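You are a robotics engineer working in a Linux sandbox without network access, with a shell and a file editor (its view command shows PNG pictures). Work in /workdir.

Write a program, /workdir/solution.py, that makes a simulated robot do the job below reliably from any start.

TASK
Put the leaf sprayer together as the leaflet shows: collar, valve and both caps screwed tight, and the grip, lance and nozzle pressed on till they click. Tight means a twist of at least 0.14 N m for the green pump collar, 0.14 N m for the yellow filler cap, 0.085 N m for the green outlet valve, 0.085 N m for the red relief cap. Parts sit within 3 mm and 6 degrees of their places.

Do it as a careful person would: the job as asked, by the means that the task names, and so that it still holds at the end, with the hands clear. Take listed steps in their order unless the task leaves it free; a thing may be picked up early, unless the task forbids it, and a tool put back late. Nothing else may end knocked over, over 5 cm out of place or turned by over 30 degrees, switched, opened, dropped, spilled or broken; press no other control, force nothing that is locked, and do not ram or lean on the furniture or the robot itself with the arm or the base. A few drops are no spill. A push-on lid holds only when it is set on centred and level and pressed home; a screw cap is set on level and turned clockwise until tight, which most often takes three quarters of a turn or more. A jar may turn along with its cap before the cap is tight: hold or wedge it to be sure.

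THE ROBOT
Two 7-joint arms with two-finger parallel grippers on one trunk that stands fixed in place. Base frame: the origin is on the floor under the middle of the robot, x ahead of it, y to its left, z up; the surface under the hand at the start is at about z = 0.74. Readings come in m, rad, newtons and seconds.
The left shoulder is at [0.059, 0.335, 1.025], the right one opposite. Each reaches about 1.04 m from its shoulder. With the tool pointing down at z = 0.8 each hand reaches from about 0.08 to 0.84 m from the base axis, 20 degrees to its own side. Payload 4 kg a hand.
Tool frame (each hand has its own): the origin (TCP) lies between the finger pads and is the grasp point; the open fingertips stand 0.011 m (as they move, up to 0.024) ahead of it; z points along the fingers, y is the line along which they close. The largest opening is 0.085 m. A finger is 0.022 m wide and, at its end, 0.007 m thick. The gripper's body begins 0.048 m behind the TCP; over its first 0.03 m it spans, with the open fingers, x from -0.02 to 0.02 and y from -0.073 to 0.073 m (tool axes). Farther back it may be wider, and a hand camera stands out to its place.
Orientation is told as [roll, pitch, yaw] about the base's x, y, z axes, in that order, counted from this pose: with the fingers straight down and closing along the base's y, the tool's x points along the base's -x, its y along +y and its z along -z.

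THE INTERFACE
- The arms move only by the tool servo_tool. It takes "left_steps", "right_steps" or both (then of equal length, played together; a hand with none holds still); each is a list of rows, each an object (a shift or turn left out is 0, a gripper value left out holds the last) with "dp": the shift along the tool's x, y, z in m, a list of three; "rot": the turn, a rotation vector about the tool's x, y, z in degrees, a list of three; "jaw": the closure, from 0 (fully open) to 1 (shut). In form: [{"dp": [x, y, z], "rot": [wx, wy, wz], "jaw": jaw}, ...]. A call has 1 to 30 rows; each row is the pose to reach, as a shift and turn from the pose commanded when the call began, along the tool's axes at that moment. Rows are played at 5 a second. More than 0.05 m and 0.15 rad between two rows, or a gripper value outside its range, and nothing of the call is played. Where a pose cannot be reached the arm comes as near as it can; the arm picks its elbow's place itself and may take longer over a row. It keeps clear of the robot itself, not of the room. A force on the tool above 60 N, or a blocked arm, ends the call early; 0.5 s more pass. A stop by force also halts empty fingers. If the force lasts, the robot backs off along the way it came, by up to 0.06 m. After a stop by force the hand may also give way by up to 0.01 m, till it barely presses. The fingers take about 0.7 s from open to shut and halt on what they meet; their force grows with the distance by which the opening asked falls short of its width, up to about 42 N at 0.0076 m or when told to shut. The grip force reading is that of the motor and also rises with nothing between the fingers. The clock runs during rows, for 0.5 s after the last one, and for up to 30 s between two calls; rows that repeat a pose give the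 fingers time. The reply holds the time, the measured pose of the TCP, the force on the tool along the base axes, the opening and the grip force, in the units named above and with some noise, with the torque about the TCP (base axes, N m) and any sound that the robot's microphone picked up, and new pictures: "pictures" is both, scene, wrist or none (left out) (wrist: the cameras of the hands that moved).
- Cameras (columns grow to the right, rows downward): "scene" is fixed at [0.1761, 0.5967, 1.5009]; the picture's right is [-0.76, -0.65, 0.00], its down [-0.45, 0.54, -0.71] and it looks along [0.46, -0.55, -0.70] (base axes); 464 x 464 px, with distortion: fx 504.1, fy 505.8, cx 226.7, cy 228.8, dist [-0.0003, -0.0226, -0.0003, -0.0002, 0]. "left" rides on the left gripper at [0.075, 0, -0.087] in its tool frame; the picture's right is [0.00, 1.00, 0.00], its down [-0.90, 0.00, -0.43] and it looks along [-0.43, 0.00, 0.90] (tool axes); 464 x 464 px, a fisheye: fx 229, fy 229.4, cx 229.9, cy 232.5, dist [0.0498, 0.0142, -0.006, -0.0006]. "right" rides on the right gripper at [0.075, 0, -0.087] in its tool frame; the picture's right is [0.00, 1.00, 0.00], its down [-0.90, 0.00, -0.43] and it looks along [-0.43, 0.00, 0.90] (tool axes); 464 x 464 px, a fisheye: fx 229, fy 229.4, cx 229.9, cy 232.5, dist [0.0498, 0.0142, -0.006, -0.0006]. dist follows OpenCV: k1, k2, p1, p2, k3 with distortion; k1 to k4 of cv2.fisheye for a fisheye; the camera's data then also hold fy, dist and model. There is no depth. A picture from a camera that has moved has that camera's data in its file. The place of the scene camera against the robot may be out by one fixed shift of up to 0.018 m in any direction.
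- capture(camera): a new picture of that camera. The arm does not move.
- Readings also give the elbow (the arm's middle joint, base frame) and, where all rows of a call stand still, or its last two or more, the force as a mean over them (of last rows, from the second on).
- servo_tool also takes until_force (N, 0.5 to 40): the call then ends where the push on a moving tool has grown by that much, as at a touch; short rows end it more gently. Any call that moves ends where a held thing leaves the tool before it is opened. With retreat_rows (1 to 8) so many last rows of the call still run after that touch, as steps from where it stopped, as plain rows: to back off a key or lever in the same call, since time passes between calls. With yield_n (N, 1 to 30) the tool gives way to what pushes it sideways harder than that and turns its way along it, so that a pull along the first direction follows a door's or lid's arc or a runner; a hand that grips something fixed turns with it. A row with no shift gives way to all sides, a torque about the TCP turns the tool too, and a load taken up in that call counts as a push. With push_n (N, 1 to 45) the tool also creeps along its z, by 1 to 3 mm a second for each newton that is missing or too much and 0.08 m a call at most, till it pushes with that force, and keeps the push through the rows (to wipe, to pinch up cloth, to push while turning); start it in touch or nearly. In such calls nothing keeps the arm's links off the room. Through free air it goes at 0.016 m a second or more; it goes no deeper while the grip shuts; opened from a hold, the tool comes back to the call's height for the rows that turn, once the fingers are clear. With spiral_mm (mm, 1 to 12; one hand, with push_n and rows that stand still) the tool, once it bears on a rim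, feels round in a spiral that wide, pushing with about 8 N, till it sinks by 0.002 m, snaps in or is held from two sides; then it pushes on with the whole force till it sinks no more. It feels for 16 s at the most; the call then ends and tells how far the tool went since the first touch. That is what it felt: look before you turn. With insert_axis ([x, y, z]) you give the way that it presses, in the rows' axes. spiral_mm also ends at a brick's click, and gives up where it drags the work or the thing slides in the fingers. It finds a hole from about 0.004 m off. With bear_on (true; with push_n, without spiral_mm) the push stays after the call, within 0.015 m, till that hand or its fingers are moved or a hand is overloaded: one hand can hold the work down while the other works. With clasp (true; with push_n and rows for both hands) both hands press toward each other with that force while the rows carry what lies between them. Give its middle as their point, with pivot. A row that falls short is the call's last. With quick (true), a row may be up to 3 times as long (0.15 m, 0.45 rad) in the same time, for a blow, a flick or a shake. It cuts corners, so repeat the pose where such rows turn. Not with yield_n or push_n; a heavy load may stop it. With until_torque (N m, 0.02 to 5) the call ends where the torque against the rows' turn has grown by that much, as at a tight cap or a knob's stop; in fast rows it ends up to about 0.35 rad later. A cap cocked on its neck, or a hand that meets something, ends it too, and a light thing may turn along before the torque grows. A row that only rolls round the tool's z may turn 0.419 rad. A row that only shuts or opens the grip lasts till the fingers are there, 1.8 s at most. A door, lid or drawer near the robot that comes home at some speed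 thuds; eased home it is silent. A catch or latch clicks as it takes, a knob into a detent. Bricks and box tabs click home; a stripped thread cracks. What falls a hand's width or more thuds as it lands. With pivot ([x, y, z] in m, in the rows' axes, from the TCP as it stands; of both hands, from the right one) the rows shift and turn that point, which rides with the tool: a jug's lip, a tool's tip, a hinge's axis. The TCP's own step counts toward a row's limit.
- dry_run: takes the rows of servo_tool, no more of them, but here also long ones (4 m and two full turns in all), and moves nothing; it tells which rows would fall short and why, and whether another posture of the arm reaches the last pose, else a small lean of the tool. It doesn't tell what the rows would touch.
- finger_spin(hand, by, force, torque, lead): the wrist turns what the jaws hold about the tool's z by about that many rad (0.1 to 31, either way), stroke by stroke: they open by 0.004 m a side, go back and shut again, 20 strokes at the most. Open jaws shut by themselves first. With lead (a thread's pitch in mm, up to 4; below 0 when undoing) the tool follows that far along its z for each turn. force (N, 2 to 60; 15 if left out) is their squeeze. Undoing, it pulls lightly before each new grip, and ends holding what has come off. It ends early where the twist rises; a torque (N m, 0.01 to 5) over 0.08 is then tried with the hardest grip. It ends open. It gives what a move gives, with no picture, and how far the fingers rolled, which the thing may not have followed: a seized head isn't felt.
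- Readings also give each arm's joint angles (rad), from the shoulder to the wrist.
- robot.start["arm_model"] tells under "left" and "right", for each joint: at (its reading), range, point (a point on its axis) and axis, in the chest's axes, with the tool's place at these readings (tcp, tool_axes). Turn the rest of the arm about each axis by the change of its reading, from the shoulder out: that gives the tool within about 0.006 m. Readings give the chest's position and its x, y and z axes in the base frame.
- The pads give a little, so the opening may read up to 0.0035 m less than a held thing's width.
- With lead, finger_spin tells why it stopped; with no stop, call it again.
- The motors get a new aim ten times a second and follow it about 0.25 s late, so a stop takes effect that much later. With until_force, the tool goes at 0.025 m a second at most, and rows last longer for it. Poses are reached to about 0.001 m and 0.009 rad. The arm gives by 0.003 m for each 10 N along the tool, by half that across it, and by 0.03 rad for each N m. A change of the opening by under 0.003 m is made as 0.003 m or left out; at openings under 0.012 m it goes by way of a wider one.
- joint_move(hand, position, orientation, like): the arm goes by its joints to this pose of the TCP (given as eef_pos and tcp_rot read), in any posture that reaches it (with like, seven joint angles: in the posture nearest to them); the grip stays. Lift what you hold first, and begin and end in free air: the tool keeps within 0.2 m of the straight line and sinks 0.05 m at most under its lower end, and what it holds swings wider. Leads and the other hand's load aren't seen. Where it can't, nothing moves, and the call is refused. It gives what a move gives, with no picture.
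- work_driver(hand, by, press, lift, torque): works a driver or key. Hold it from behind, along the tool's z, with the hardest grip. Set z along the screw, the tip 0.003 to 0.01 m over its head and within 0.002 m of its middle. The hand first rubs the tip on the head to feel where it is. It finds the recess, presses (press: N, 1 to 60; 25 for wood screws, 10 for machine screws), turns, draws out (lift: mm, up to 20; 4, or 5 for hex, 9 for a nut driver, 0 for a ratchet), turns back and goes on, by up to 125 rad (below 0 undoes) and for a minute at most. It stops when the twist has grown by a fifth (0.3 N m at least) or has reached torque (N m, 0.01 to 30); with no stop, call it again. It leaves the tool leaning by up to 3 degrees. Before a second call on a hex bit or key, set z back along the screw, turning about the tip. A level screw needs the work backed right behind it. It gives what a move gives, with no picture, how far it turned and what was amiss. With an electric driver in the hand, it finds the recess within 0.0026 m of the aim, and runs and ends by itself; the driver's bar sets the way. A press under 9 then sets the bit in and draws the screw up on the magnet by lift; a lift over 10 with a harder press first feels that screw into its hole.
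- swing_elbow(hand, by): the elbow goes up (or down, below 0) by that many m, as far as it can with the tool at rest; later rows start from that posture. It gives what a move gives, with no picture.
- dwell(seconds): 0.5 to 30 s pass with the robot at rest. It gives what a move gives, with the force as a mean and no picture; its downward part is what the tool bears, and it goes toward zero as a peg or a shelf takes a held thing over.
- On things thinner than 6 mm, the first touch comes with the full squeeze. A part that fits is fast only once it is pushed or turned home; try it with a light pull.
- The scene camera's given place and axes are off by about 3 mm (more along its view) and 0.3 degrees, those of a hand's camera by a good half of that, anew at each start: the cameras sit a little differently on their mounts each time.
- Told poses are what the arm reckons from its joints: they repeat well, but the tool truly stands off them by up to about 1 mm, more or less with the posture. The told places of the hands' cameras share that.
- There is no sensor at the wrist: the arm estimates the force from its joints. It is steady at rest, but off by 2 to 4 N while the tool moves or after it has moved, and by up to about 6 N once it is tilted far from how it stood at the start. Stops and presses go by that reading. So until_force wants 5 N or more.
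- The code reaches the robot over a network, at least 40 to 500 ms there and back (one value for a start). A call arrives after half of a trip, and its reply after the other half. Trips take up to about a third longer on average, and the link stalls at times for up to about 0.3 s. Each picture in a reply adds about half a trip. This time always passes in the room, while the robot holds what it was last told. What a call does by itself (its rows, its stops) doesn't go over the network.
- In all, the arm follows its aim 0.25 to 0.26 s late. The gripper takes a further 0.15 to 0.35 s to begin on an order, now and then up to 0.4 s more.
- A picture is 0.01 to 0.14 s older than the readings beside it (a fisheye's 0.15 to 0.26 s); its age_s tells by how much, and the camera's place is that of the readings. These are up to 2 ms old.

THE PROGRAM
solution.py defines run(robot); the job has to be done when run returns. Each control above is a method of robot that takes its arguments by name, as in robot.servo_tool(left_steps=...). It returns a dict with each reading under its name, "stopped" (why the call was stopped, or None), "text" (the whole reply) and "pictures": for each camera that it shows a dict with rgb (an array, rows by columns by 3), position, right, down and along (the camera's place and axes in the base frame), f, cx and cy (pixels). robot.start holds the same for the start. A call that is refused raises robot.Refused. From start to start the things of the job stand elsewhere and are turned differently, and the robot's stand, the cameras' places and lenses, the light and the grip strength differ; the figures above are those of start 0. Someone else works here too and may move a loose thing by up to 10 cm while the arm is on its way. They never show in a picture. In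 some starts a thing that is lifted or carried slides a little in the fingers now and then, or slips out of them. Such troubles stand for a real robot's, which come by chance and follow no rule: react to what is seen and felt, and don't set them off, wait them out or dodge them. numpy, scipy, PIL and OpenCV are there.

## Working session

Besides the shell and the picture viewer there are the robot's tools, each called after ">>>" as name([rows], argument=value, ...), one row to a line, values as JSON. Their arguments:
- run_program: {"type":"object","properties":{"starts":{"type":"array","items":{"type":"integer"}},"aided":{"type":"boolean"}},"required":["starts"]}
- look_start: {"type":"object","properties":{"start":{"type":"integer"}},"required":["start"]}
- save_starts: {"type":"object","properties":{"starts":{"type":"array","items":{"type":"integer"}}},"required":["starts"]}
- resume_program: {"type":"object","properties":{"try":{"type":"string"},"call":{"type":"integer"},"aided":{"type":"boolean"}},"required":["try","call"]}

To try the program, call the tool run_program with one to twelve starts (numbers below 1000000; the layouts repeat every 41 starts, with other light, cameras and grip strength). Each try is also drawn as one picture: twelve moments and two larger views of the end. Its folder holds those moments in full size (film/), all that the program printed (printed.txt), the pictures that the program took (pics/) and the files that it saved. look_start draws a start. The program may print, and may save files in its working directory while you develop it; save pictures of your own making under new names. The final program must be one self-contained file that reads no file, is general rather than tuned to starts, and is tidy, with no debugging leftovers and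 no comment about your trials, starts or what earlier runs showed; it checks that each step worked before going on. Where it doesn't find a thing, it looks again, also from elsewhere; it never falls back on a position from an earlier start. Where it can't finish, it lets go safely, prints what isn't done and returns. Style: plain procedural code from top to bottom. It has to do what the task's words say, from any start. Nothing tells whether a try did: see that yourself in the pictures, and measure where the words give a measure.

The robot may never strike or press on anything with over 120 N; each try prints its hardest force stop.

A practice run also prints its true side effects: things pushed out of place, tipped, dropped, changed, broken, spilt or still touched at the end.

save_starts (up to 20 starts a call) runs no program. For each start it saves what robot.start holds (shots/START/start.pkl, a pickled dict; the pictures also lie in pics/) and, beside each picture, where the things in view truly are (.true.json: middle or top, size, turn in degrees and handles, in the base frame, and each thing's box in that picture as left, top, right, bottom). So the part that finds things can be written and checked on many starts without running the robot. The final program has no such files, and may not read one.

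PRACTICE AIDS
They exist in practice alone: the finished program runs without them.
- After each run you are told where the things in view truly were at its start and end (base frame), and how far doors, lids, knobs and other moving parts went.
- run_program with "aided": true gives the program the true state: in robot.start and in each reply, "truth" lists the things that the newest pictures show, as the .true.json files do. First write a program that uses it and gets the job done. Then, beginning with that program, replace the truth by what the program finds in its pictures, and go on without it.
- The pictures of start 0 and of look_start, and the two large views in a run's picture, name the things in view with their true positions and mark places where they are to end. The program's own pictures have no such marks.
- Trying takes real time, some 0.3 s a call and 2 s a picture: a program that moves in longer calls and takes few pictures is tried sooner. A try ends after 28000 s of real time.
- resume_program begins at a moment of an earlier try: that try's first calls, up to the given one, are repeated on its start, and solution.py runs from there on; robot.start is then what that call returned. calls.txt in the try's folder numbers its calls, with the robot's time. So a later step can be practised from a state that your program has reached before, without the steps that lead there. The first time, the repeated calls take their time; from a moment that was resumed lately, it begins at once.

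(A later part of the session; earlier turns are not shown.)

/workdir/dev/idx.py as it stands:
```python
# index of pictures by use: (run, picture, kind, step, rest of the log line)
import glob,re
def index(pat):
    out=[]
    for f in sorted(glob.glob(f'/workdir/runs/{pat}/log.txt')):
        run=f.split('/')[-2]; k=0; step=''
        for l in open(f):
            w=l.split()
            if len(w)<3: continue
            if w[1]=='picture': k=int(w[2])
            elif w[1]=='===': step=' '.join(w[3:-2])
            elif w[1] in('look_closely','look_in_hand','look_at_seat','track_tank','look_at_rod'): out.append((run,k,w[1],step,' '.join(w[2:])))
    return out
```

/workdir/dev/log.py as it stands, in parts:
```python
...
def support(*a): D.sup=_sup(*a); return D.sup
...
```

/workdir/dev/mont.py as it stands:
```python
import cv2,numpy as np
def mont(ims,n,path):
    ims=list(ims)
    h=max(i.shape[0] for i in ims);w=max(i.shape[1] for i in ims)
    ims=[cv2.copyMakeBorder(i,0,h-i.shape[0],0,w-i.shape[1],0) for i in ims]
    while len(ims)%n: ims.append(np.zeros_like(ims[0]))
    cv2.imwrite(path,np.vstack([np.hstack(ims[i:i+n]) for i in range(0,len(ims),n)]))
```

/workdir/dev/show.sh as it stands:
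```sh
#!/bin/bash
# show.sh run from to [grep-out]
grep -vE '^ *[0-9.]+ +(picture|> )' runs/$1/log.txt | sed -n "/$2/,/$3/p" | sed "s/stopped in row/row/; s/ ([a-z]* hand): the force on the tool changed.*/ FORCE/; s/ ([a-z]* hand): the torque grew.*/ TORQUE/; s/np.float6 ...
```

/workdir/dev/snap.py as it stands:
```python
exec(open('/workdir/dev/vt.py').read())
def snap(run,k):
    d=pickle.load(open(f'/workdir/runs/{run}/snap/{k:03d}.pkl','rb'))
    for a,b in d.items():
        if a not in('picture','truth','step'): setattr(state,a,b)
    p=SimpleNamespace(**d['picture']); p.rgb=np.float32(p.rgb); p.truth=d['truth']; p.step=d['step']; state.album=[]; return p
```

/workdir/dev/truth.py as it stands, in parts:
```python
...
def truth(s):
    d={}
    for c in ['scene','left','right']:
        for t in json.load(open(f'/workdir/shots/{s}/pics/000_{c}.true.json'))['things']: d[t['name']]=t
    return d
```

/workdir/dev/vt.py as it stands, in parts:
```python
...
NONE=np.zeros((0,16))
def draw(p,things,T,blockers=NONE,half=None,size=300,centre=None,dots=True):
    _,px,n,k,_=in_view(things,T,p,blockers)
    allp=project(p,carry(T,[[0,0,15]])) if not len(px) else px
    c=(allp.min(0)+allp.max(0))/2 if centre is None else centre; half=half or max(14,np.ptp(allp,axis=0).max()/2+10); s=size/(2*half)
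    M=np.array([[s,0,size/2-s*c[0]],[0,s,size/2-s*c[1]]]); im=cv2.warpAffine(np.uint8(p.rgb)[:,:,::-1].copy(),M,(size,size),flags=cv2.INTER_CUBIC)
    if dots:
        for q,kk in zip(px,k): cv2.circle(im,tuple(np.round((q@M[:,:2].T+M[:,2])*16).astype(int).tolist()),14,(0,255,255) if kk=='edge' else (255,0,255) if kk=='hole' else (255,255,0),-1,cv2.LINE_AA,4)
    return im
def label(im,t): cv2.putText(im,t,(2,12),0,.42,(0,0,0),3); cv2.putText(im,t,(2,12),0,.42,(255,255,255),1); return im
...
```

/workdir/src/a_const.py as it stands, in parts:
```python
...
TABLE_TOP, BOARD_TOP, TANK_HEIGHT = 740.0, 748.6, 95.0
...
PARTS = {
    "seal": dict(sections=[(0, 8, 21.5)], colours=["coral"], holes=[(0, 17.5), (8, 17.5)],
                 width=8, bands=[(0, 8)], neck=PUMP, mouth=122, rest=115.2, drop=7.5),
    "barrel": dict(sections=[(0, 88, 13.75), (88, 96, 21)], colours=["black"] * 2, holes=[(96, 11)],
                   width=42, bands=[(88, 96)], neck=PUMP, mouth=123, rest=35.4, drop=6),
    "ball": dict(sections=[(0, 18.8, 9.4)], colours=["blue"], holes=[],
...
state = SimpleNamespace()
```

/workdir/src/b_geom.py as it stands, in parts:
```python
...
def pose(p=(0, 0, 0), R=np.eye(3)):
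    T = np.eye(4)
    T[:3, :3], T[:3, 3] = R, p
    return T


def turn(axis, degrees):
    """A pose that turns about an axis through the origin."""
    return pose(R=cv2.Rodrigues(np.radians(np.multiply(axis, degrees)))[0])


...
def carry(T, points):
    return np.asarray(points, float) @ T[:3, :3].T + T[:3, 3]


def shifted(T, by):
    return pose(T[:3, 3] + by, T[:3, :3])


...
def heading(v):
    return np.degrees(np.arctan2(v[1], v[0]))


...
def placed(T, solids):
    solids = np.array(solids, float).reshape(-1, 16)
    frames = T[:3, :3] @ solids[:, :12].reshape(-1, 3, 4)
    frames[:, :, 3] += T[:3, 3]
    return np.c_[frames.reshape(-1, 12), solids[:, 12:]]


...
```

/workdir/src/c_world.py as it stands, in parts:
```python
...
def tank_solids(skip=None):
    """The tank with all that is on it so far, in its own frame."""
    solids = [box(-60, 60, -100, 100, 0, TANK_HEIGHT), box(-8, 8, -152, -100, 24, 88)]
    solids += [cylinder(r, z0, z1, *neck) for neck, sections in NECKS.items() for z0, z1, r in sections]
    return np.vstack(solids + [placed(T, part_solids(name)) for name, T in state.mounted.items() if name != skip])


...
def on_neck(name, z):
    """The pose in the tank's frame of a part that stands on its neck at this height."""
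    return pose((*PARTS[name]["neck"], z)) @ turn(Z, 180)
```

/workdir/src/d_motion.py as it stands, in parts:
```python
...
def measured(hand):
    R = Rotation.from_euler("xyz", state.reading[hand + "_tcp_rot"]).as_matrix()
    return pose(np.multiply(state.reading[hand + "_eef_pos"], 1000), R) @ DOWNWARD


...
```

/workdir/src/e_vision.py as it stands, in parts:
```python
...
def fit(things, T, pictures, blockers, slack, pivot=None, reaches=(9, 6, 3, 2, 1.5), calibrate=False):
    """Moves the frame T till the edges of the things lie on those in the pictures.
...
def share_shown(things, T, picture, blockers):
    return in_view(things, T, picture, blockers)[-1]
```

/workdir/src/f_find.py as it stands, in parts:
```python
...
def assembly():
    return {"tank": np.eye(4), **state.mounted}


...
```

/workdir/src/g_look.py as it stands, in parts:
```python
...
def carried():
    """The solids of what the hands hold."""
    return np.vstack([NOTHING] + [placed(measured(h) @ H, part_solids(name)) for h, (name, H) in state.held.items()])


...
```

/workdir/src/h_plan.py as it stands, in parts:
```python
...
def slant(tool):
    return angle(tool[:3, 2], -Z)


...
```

```bash
cd /workdir && cat > dev/t15.py <<'E'
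exec(open('/workdir/dev/snap.py').read()); exec(open('/workdir/dev/mont.py').read()); exec(open('/workdir/dev/idx.py').read())
I=index('018_*'); ims=[]
for run,k,kind,step,txt in [i for i in I if i[2]=='look_in_hand' and i[3] in('valve',)][:3]+[i for i in I if i[2]=='look_at_seat' and i[3] in('valve',)][2:8]:
    p=snap(run,k)
    T=measured(p.hand)@state.held[p.hand][1] if kind=='look_in_hand' else state.tank@on_neck('valve',105.9)
    im=draw(p,{'valve':np.eye(4)},T,NONE,size=400); ims.append(label(im,f'{run} {k}'))
mont(ims[1:],4,'/tmp/a.png')
E
python dev/t15.py
```

```text
(no output)
```

View /tmp/a.png

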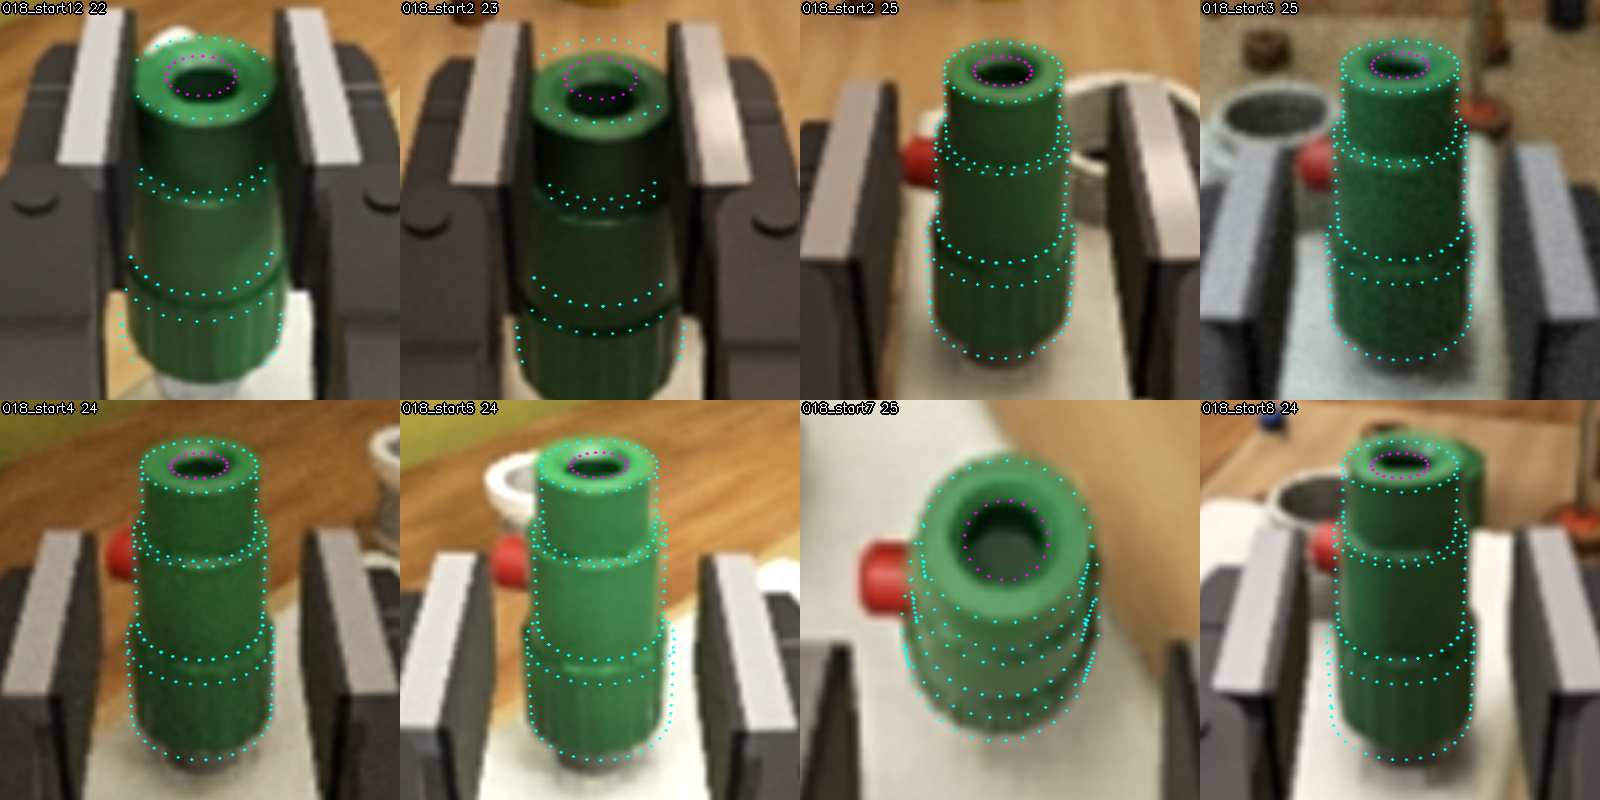

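```bash
cd /workdir && dev/show.sh 017_start19 'MOUNT plunger' 'plan_stroke' | cut -c1-170 | grep -v travel | tail -24; grep -B6 look_at_rod runs/017_start19/log.txt | grep picture; cat > dev/t16.py <<'E'
exec(open('/workdir/dev/snap.py').read()); exec(open('/workdir/dev/mont.py').read()); exec(open('/workdir/dev/idx.py').read())
I=index('017_start19'); k=[i[1] for i in I if i[2]=='look_at_rod'][0]; ims=[]
P=[snap('017_start19',j) for j in (k-1,k,k+1,k+2,k+3)]
for p in P:
    t=p.truth.get('pump plunger'); print(t and {a:b for a,b in t.items() if a in('centre','tilt','yaw','size')})
snap('017_start19',k+2); T=state.tank@state.mounted['plunger']
for p in P[:2]+P[3:]:
    ims.append(draw(p,{'plunger':np.eye(4)},T,placed(state.tank,tank_solids('plunger')),size=420,half=60))
mont(ims,4,'/tmp/a.png')
E
python dev/t16.py
```

```text
 190.3 #81 l 24 uf7 p [0.3 58. 172.1] sl 0 yaw 105.2 F [1.6 -0.3 4.2] Tz 0.22 w 7.9 
 190.3 lower z 57.7
 191.6 #82 l 1 p [-0.2 58.7 171. ] sl 0 yaw 105.2 F [1.2 -0.3 1.4] Tz 0.20 w 15.5 
 193.0 #83 l 4 p [-1. 58.4 215.4] sl 0 yaw 105.2 F [1.5 -1.3 0.4] Tz -0.02 w 15.5 
 193.0 track_tank True sup 0.72 at [609. -51.4 748.1] 0.2 err [-1. -0.9 -0.5] 0.2
 197.0 #85 l 14 p [-2.8 75.9 215.2] sl 0 yaw -170.0 F [0.9 -1.3 1.4] Tz -0.08 w 15.5 
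 197.0 look_at_rod True sup 0.41 top [-8.1 55.9 166.7] err [-2.1 -1.4 -0.5] tilt 5/2
 197.0 === MOUNT collar call 86
 197.0 plan_move left slant 0 lean 0 w 70
 200.5 #87 l 8 p [-1.1 263.8 81.5] sl 0 yaw -146.2 F [1.2 -1.3 -0.2] Tz 0.01 w 70.6 
 200.5 look_closely True sup 0.62 err [-0.3 -0.2 0.1] tilt 0/0
 203.8 #89 l 11 uf7 p [0.3 265.7 36.5] sl 0 yaw -146.2 F [1.5 -0.9 1.2] Tz -0.05 w 70.6 
 205.8 #90 l 1 p [0.3 265.6 36.5] sl 0 yaw -146.6 F [1. -1.1 1.8] Tz -0.08 w 53.3 
 207.3 #91 l 4 p [-0.3 265.2 71.3] sl 0 yaw -146.6 F [0.6 -0.4 -1.7] Tz -0.28 w 53.3 
 210.8 #92 l 12 p [0.9 58. 219.4] sl 0 yaw -149.8 F [1.2 -1. 0.9] Tz 0.01 w 53.3 
 210.8 look_in_hand True sup 0.61 moved [-0.1 0. 0.2] [0. 0.1 0. ] err [-0.5 -0.3 -1.5] tilt 0/0 | before err [-0.4 -0.4 -1.3] tilt 0/0
 210.8 track_tank True sup 0.78 at [609.2 -51.2 748.1] 0.1 err [-0.8 -0.7 -0.5] 0.1
 217.3 #94 l 27 uf7 p [0.7 57.9 147.4] sl 0 yaw -149.8 F [2.3 -0.5 3. ] Tz 0.19 w 53.3 
 217.3 lower z 110.9
 218.7 #95 l 1 p [0.7 58.1 145.8] sl 0 yaw -149.8 F [1.9 -0.7 2.1] Tz 0.14 w 61.2 
 220.1 #96 l 4 p [0.3 57.2 191. ] sl 0 yaw -149.9 F [-0.8 -0.3 -0.1] Tz 0.00 w 61.2 
 220.1 track_tank True sup 0.84 at [610. -51.3 748.1] -0.2 err [0. -0.8 -0.5] -0.2
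 220.1 look_at_seat (array([0.3, 58. , 110.7]), (0.3), (179.9)) sup 0.85 TRUE seat [0. -0.5 110.9] tilt 0 yaw 111
 220.1 plan_stroke left lean 0 yaw 490 span 320
 193.0 picture 29
 197.0 picture 30
{'centre': [0.607, 0.007, 0.861], 'size': [0.021, 0.021, 0.109], 'yaw': -110.0, 'tilt': 2}
{'centre': [0.607, 0.007, 0.861], 'size': [0.021, 0.021, 0.109], 'yaw': -110.0, 'tilt': 2}
{'centre': [0.607, 0.007, 0.861], 'size': [0.021, 0.021, 0.109], 'yaw': -110.0, 'tilt': 2}
{'centre': [0.607, 0.007, 0.861], 'size': [0.021, 0.021, 0.109], 'yaw': -110.0, 'tilt': 2}
{'centre': [0.61, 0.006, 0.861], 'size': [0.021, 0.021, 0.109], 'yaw': -103.0, 'tilt': 1}
```

View /tmp/a.png

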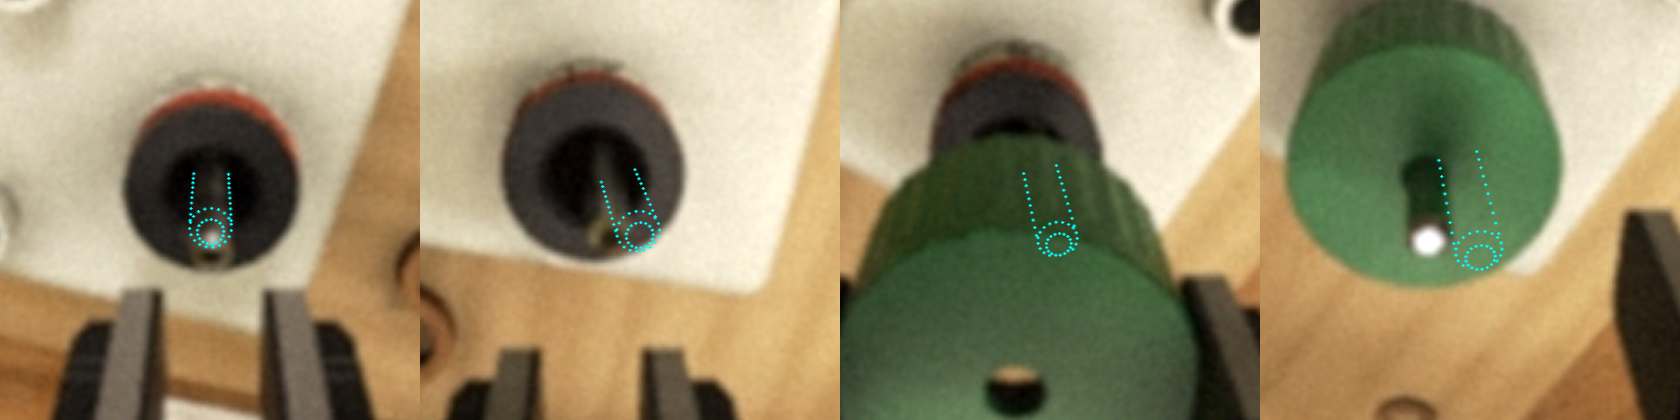

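```bash
cd /workdir && cat > dev/t17.py <<'E'
exec(open('/workdir/dev/snap.py').read()); exec(open('/workdir/dev/idx.py').read())
np.set_printoptions(suppress=True,precision=1,linewidth=200)
I=[i for i in index('01[78]_*') if i[2]=='track_tank']
for run,k,kind,step,txt in I:
    p=snap(run,k); sl=slant(measured(p.hand)); t=p.truth.get('sprayer tank')
    if sl<35 or not t or state.tank is None or not step: continue
    K=pose([t['centre'][0]*1000,t['centre'][1]*1000,BOARD_TOP])@turn(Z,t['yaw']+90)@pose((0,25.5,0))
    start=shifted(state.tank,(BOARD_TOP-state.tank[2,3])*Z); out=[]
    neck=(*PARTS[step]['neck'],0)
    for slack,re in(([6,6,.7,.1,.1,4],(10,6,3,2,1.5)),([.4,.4,.7,.05,.05,.3],(3,2,1.5)),([.2,.2,.7,.05,.05,.2],(3,2,1.5))):
        T=fit(assembly(),start,[p],carried(),slack,reaches=re); T2=pose(T[:3,3])@turn(Z,heading(T[:3,0])); out.append('%s %.2f'%(carry(T2,neck)-carry(K,neck),support(assembly(),T,[p],carried())))
    print(run[4:],k,step,'sl %d'%sl,'sh %.2f'%share_shown(assembly(),start,p,carried()),carry(start,neck)[:2]-carry(K,neck)[:2],*out)
E
python dev/t17.py
```

```text
start19 22 barrel sl 56 sh 0.56 [-0.   0.1] [ 0.4 -0.8 -0.2] 0.77 [ 0.4 -0.6 -0.3] 0.76 [ 0.3 -0.4 -0.3] 0.74
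start19 23 barrel sl 56 sh 0.62 [0.4 0.3] [-0.5 -0.5  0.5] 0.62 [ 0.  -0.   0.4] 0.60 [0.2 0.3 0.4] 0.58
start19 47 strainer sl 42 sh 0.10 [-0.1 -0. ] [ 0.8  0.7 -0. ] 0.80 [0.6 0.2 0.3] 0.83 [0.1 0.  0.5] 0.77
start19 49 strainer sl 42 sh 0.34 [ 0.9 -0.3] [ 0.3 -0.2 -0.2] 0.65 [ 0.4 -0.3 -0.2] 0.65 [ 0.5 -0.3 -0.4] 0.65
start0 22 valve sl 68 sh 0.13 [-0.2 -0.8] [ 0.7 -1.5 -0. ] 0.79 [-0.  -0.9  0.4] 0.77 [-0.1 -0.8  0.5] 0.76
start0 24 valve sl 67 sh 0.48 [-0.3 -0.6] [ 0.  -1.2 -0.1] 0.81 [-0.1 -0.8  0.3] 0.80 [-0.3 -0.6  0.5] 0.81
start1 21 red cap sl 67 sh 0.79 [-0.4 -0.1] [ 2.7 -0.9 -0.5] 0.51 [-0.4 -0.4 -0.1] 0.49 [-0.4 -0.2 -0.1] 0.48
start1 22 red cap sl 67 sh 0.79 [ 3.1 -1. ] [ 1.  -0.8 -0.6] 0.53 [ 3.1 -0.9 -0.8] 0.52 [ 3.1 -0.9 -0.8] 0.52
start1 23 red cap sl 67 sh 0.61 [ 0.3 -0.8] [ 0.3 -0.7 -0.8] 0.60 [ 0.3 -0.8 -0.8] 0.60 [ 0.3 -0.8 -0.8] 0.60
start12 22 valve sl 90 sh 0.00 [-0.4  0.1] [-0.4  0.1  0. ] 0.00 [-0.4  0.1  0. ] 0.00 [-0.4  0.1  0. ] 0.00
start12 24 valve sl 89 sh 0.45 [ 0.6 -0.9] [ 1.3 -1.9  0.2] 0.82 [ 0.6 -1.2  0.6] 0.81 [ 0.6 -1.   0.7] 0.81
start15 18 strainer sl 67 sh 0.07 [ 0.3 -0.3] [-0.8  0.9  0. ] 0.70 [-0.  -0.1 -0.2] 0.49 [ 0.2 -0.3 -0.2] 0.39
start15 19 strainer sl 67 sh 0.36 [-0.8  0.9] [-0.3  0.8 -0.8] 0.63 [-0.5  0.9 -0.6] 0.63 [-0.7  0.9 -0.5] 0.62
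start2 23 valve sl 90 sh 0.00 [0.3 0.5] [0.3 0.5 0. ] 0.00 [0.3 0.5 0. ] 0.00 [0.3 0.5 0. ] 0.00
start2 25 valve sl 89 sh 0.39 [0.3 0.5] [-0.3 -1.7  0. ] 0.40 [-0.   0.3  0.5] 0.37 [0.1 0.4 0.6] 0.36
start2 94 nozzle sl 68 sh 0.24 [-1.1 -0.2] [ 0.3  1.3 -0. ] 0.54 [-0.3  0.6  0.6] 0.51 [-0.8 -0.   1. ] 0.48
start2 97 nozzle sl 68 sh 0.46 [-0.7  0.4] [ 0.2  2.5 -0.5] 0.77 [-0.2  1.3  0.3] 0.74 [-0.5  0.6  0.8] 0.71
start22 22 red cap sl 44 sh 0.54 [0.4 0.9] [ 0.5 -1.   0.1] 0.91 [ 0.4 -0.8  0.3] 0.92 [ 0.4 -0.7  0.4] 0.92
start22 23 red cap sl 44 sh 0.73 [-0.4 -0. ] [-0.4 -0.6  0.3] 0.94 [-0.5 -0.4  0.4] 0.94 [-0.5 -0.3  0.6] 0.94
start3 23 valve sl 89 sh 0.00 [-0.6 -0.8] [-0.6 -0.8  0. ] 0.00 [-0.6 -0.8  0. ] 0.00 [-0.6 -0.8  0. ] 0.00
start3 25 valve sl 90 sh 0.45 [-0.6  0.2] [-1.  -0.2 -0.2] 0.78 [-0.8  0.2 -0.3] 0.78 [-0.7  0.2 -0.3] 0.77
start4 22 valve sl 90 sh 0.00 [-0.5 -0.3] [-0.5 -0.3  0. ] 0.00 [-0.5 -0.3  0. ] 0.00 [-0.5 -0.3  0. ] 0.00
start4 24 valve sl 90 sh 0.46 [-0.5 -0.3] [-0.2 -1.3  0.1] 0.81 [-0.5 -0.7  0.5] 0.80 [-0.5 -0.5  0.6] 0.79
start5 22 valve sl 89 sh 0.00 [-0.3  0.3] [ 2.6 -1.6  0. ] 0.06 [-0.3  0.3 -0. ] 0.04 [-0.3  0.3 -0. ] 0.04
start5 24 valve sl 89 sh 0.47 [-0.3  0.3] [1.3 0.5 0. ] 0.83 [0.8 0.7 0.3] 0.82 [0.8 0.5 0.2] 0.81
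start5 48 nozzle sl 89 sh 0.17 [ 0.1 -0.6] [-0.3  0.9 -0.4] 0.68 [-0.2 -0.3  0.3] 0.62 [-0.1 -0.5  0.4] 0.62
start5 51 nozzle sl 90 sh 0.45 [-0.3  0. ] [-0.   1.3  0.2] 0.57 [-0.   0.3  0.6] 0.57 [-0.2  0.1  0.7] 0.56
start7 23 valve sl 45 sh 0.28 [-0.1  0.6] [ 0.2  1.1 -0.3] 0.93 [ 0.1  0.8 -0.1] 0.93 [0.  0.7 0. ] 0.93
start7 25 valve sl 44 sh 0.56 [0.  1.2] [-0.1  1.4 -0. ] 0.84 [-0.1  1.3  0.1] 0.84 [-0.   1.2  0.3] 0.84
start7 76 nozzle sl 79 sh 0.48 [ 1.8 -0.3] [ 0.4  2.4 -0.8] 0.74 [ 0.4  1.5 -0.6] 0.72 [ 0.5 -0.1  0.1] 0.67
start7 79 nozzle sl 80 sh 0.61 [1.4 3.5] [ 0.1  1.  -0.4] 0.66 [ 0.2  3.1 -0.4] 0.63 [ 0.3  3.4 -0.5] 0.62
start8 22 valve sl 89 sh 0.00 [0.7 0.1] [0.7 0.1 0. ] 0.00 [0.7 0.1 0. ] 0.00 [0.7 0.1 0. ] 0.00
start8 24 valve sl 90 sh 0.45 [-0.3  0.1] [-0.   2.7 -0.1] 0.71 [0.3 0.5 0.6] 0.67 [0.  0.3 0.6] 0.64
start8 56 nozzle sl 89 sh 0.39 [-0.8 -0.5] [-0.2  3.2  0. ] 0.65 [-0.3  2.1  0.2] 0.64 [-0.6 -0.4  0.9] 0.55
start8 59 nozzle sl 89 sh 0.60 [-0.2  2.2] [0.5 2.1 0.9] 0.67 [0.3 2.1 1. ] 0.67 [0.2 2.1 1. ] 0.67
start9 21 red cap sl 45 sh 0.31 [-1.6  0.3] [-0.2  0.3 -0.3] 0.88 [-0.5  0.1 -0.3] 0.88 [-0.6  0.2 -0.2] 0.87
start9 22 red cap sl 44 sh 0.54 [0.8 0.2] [ 0.2  0.9 -0.7] 0.94 [ 0.3  0.7 -0.8] 0.94 [ 0.4  0.6 -1.1] 0.94
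```

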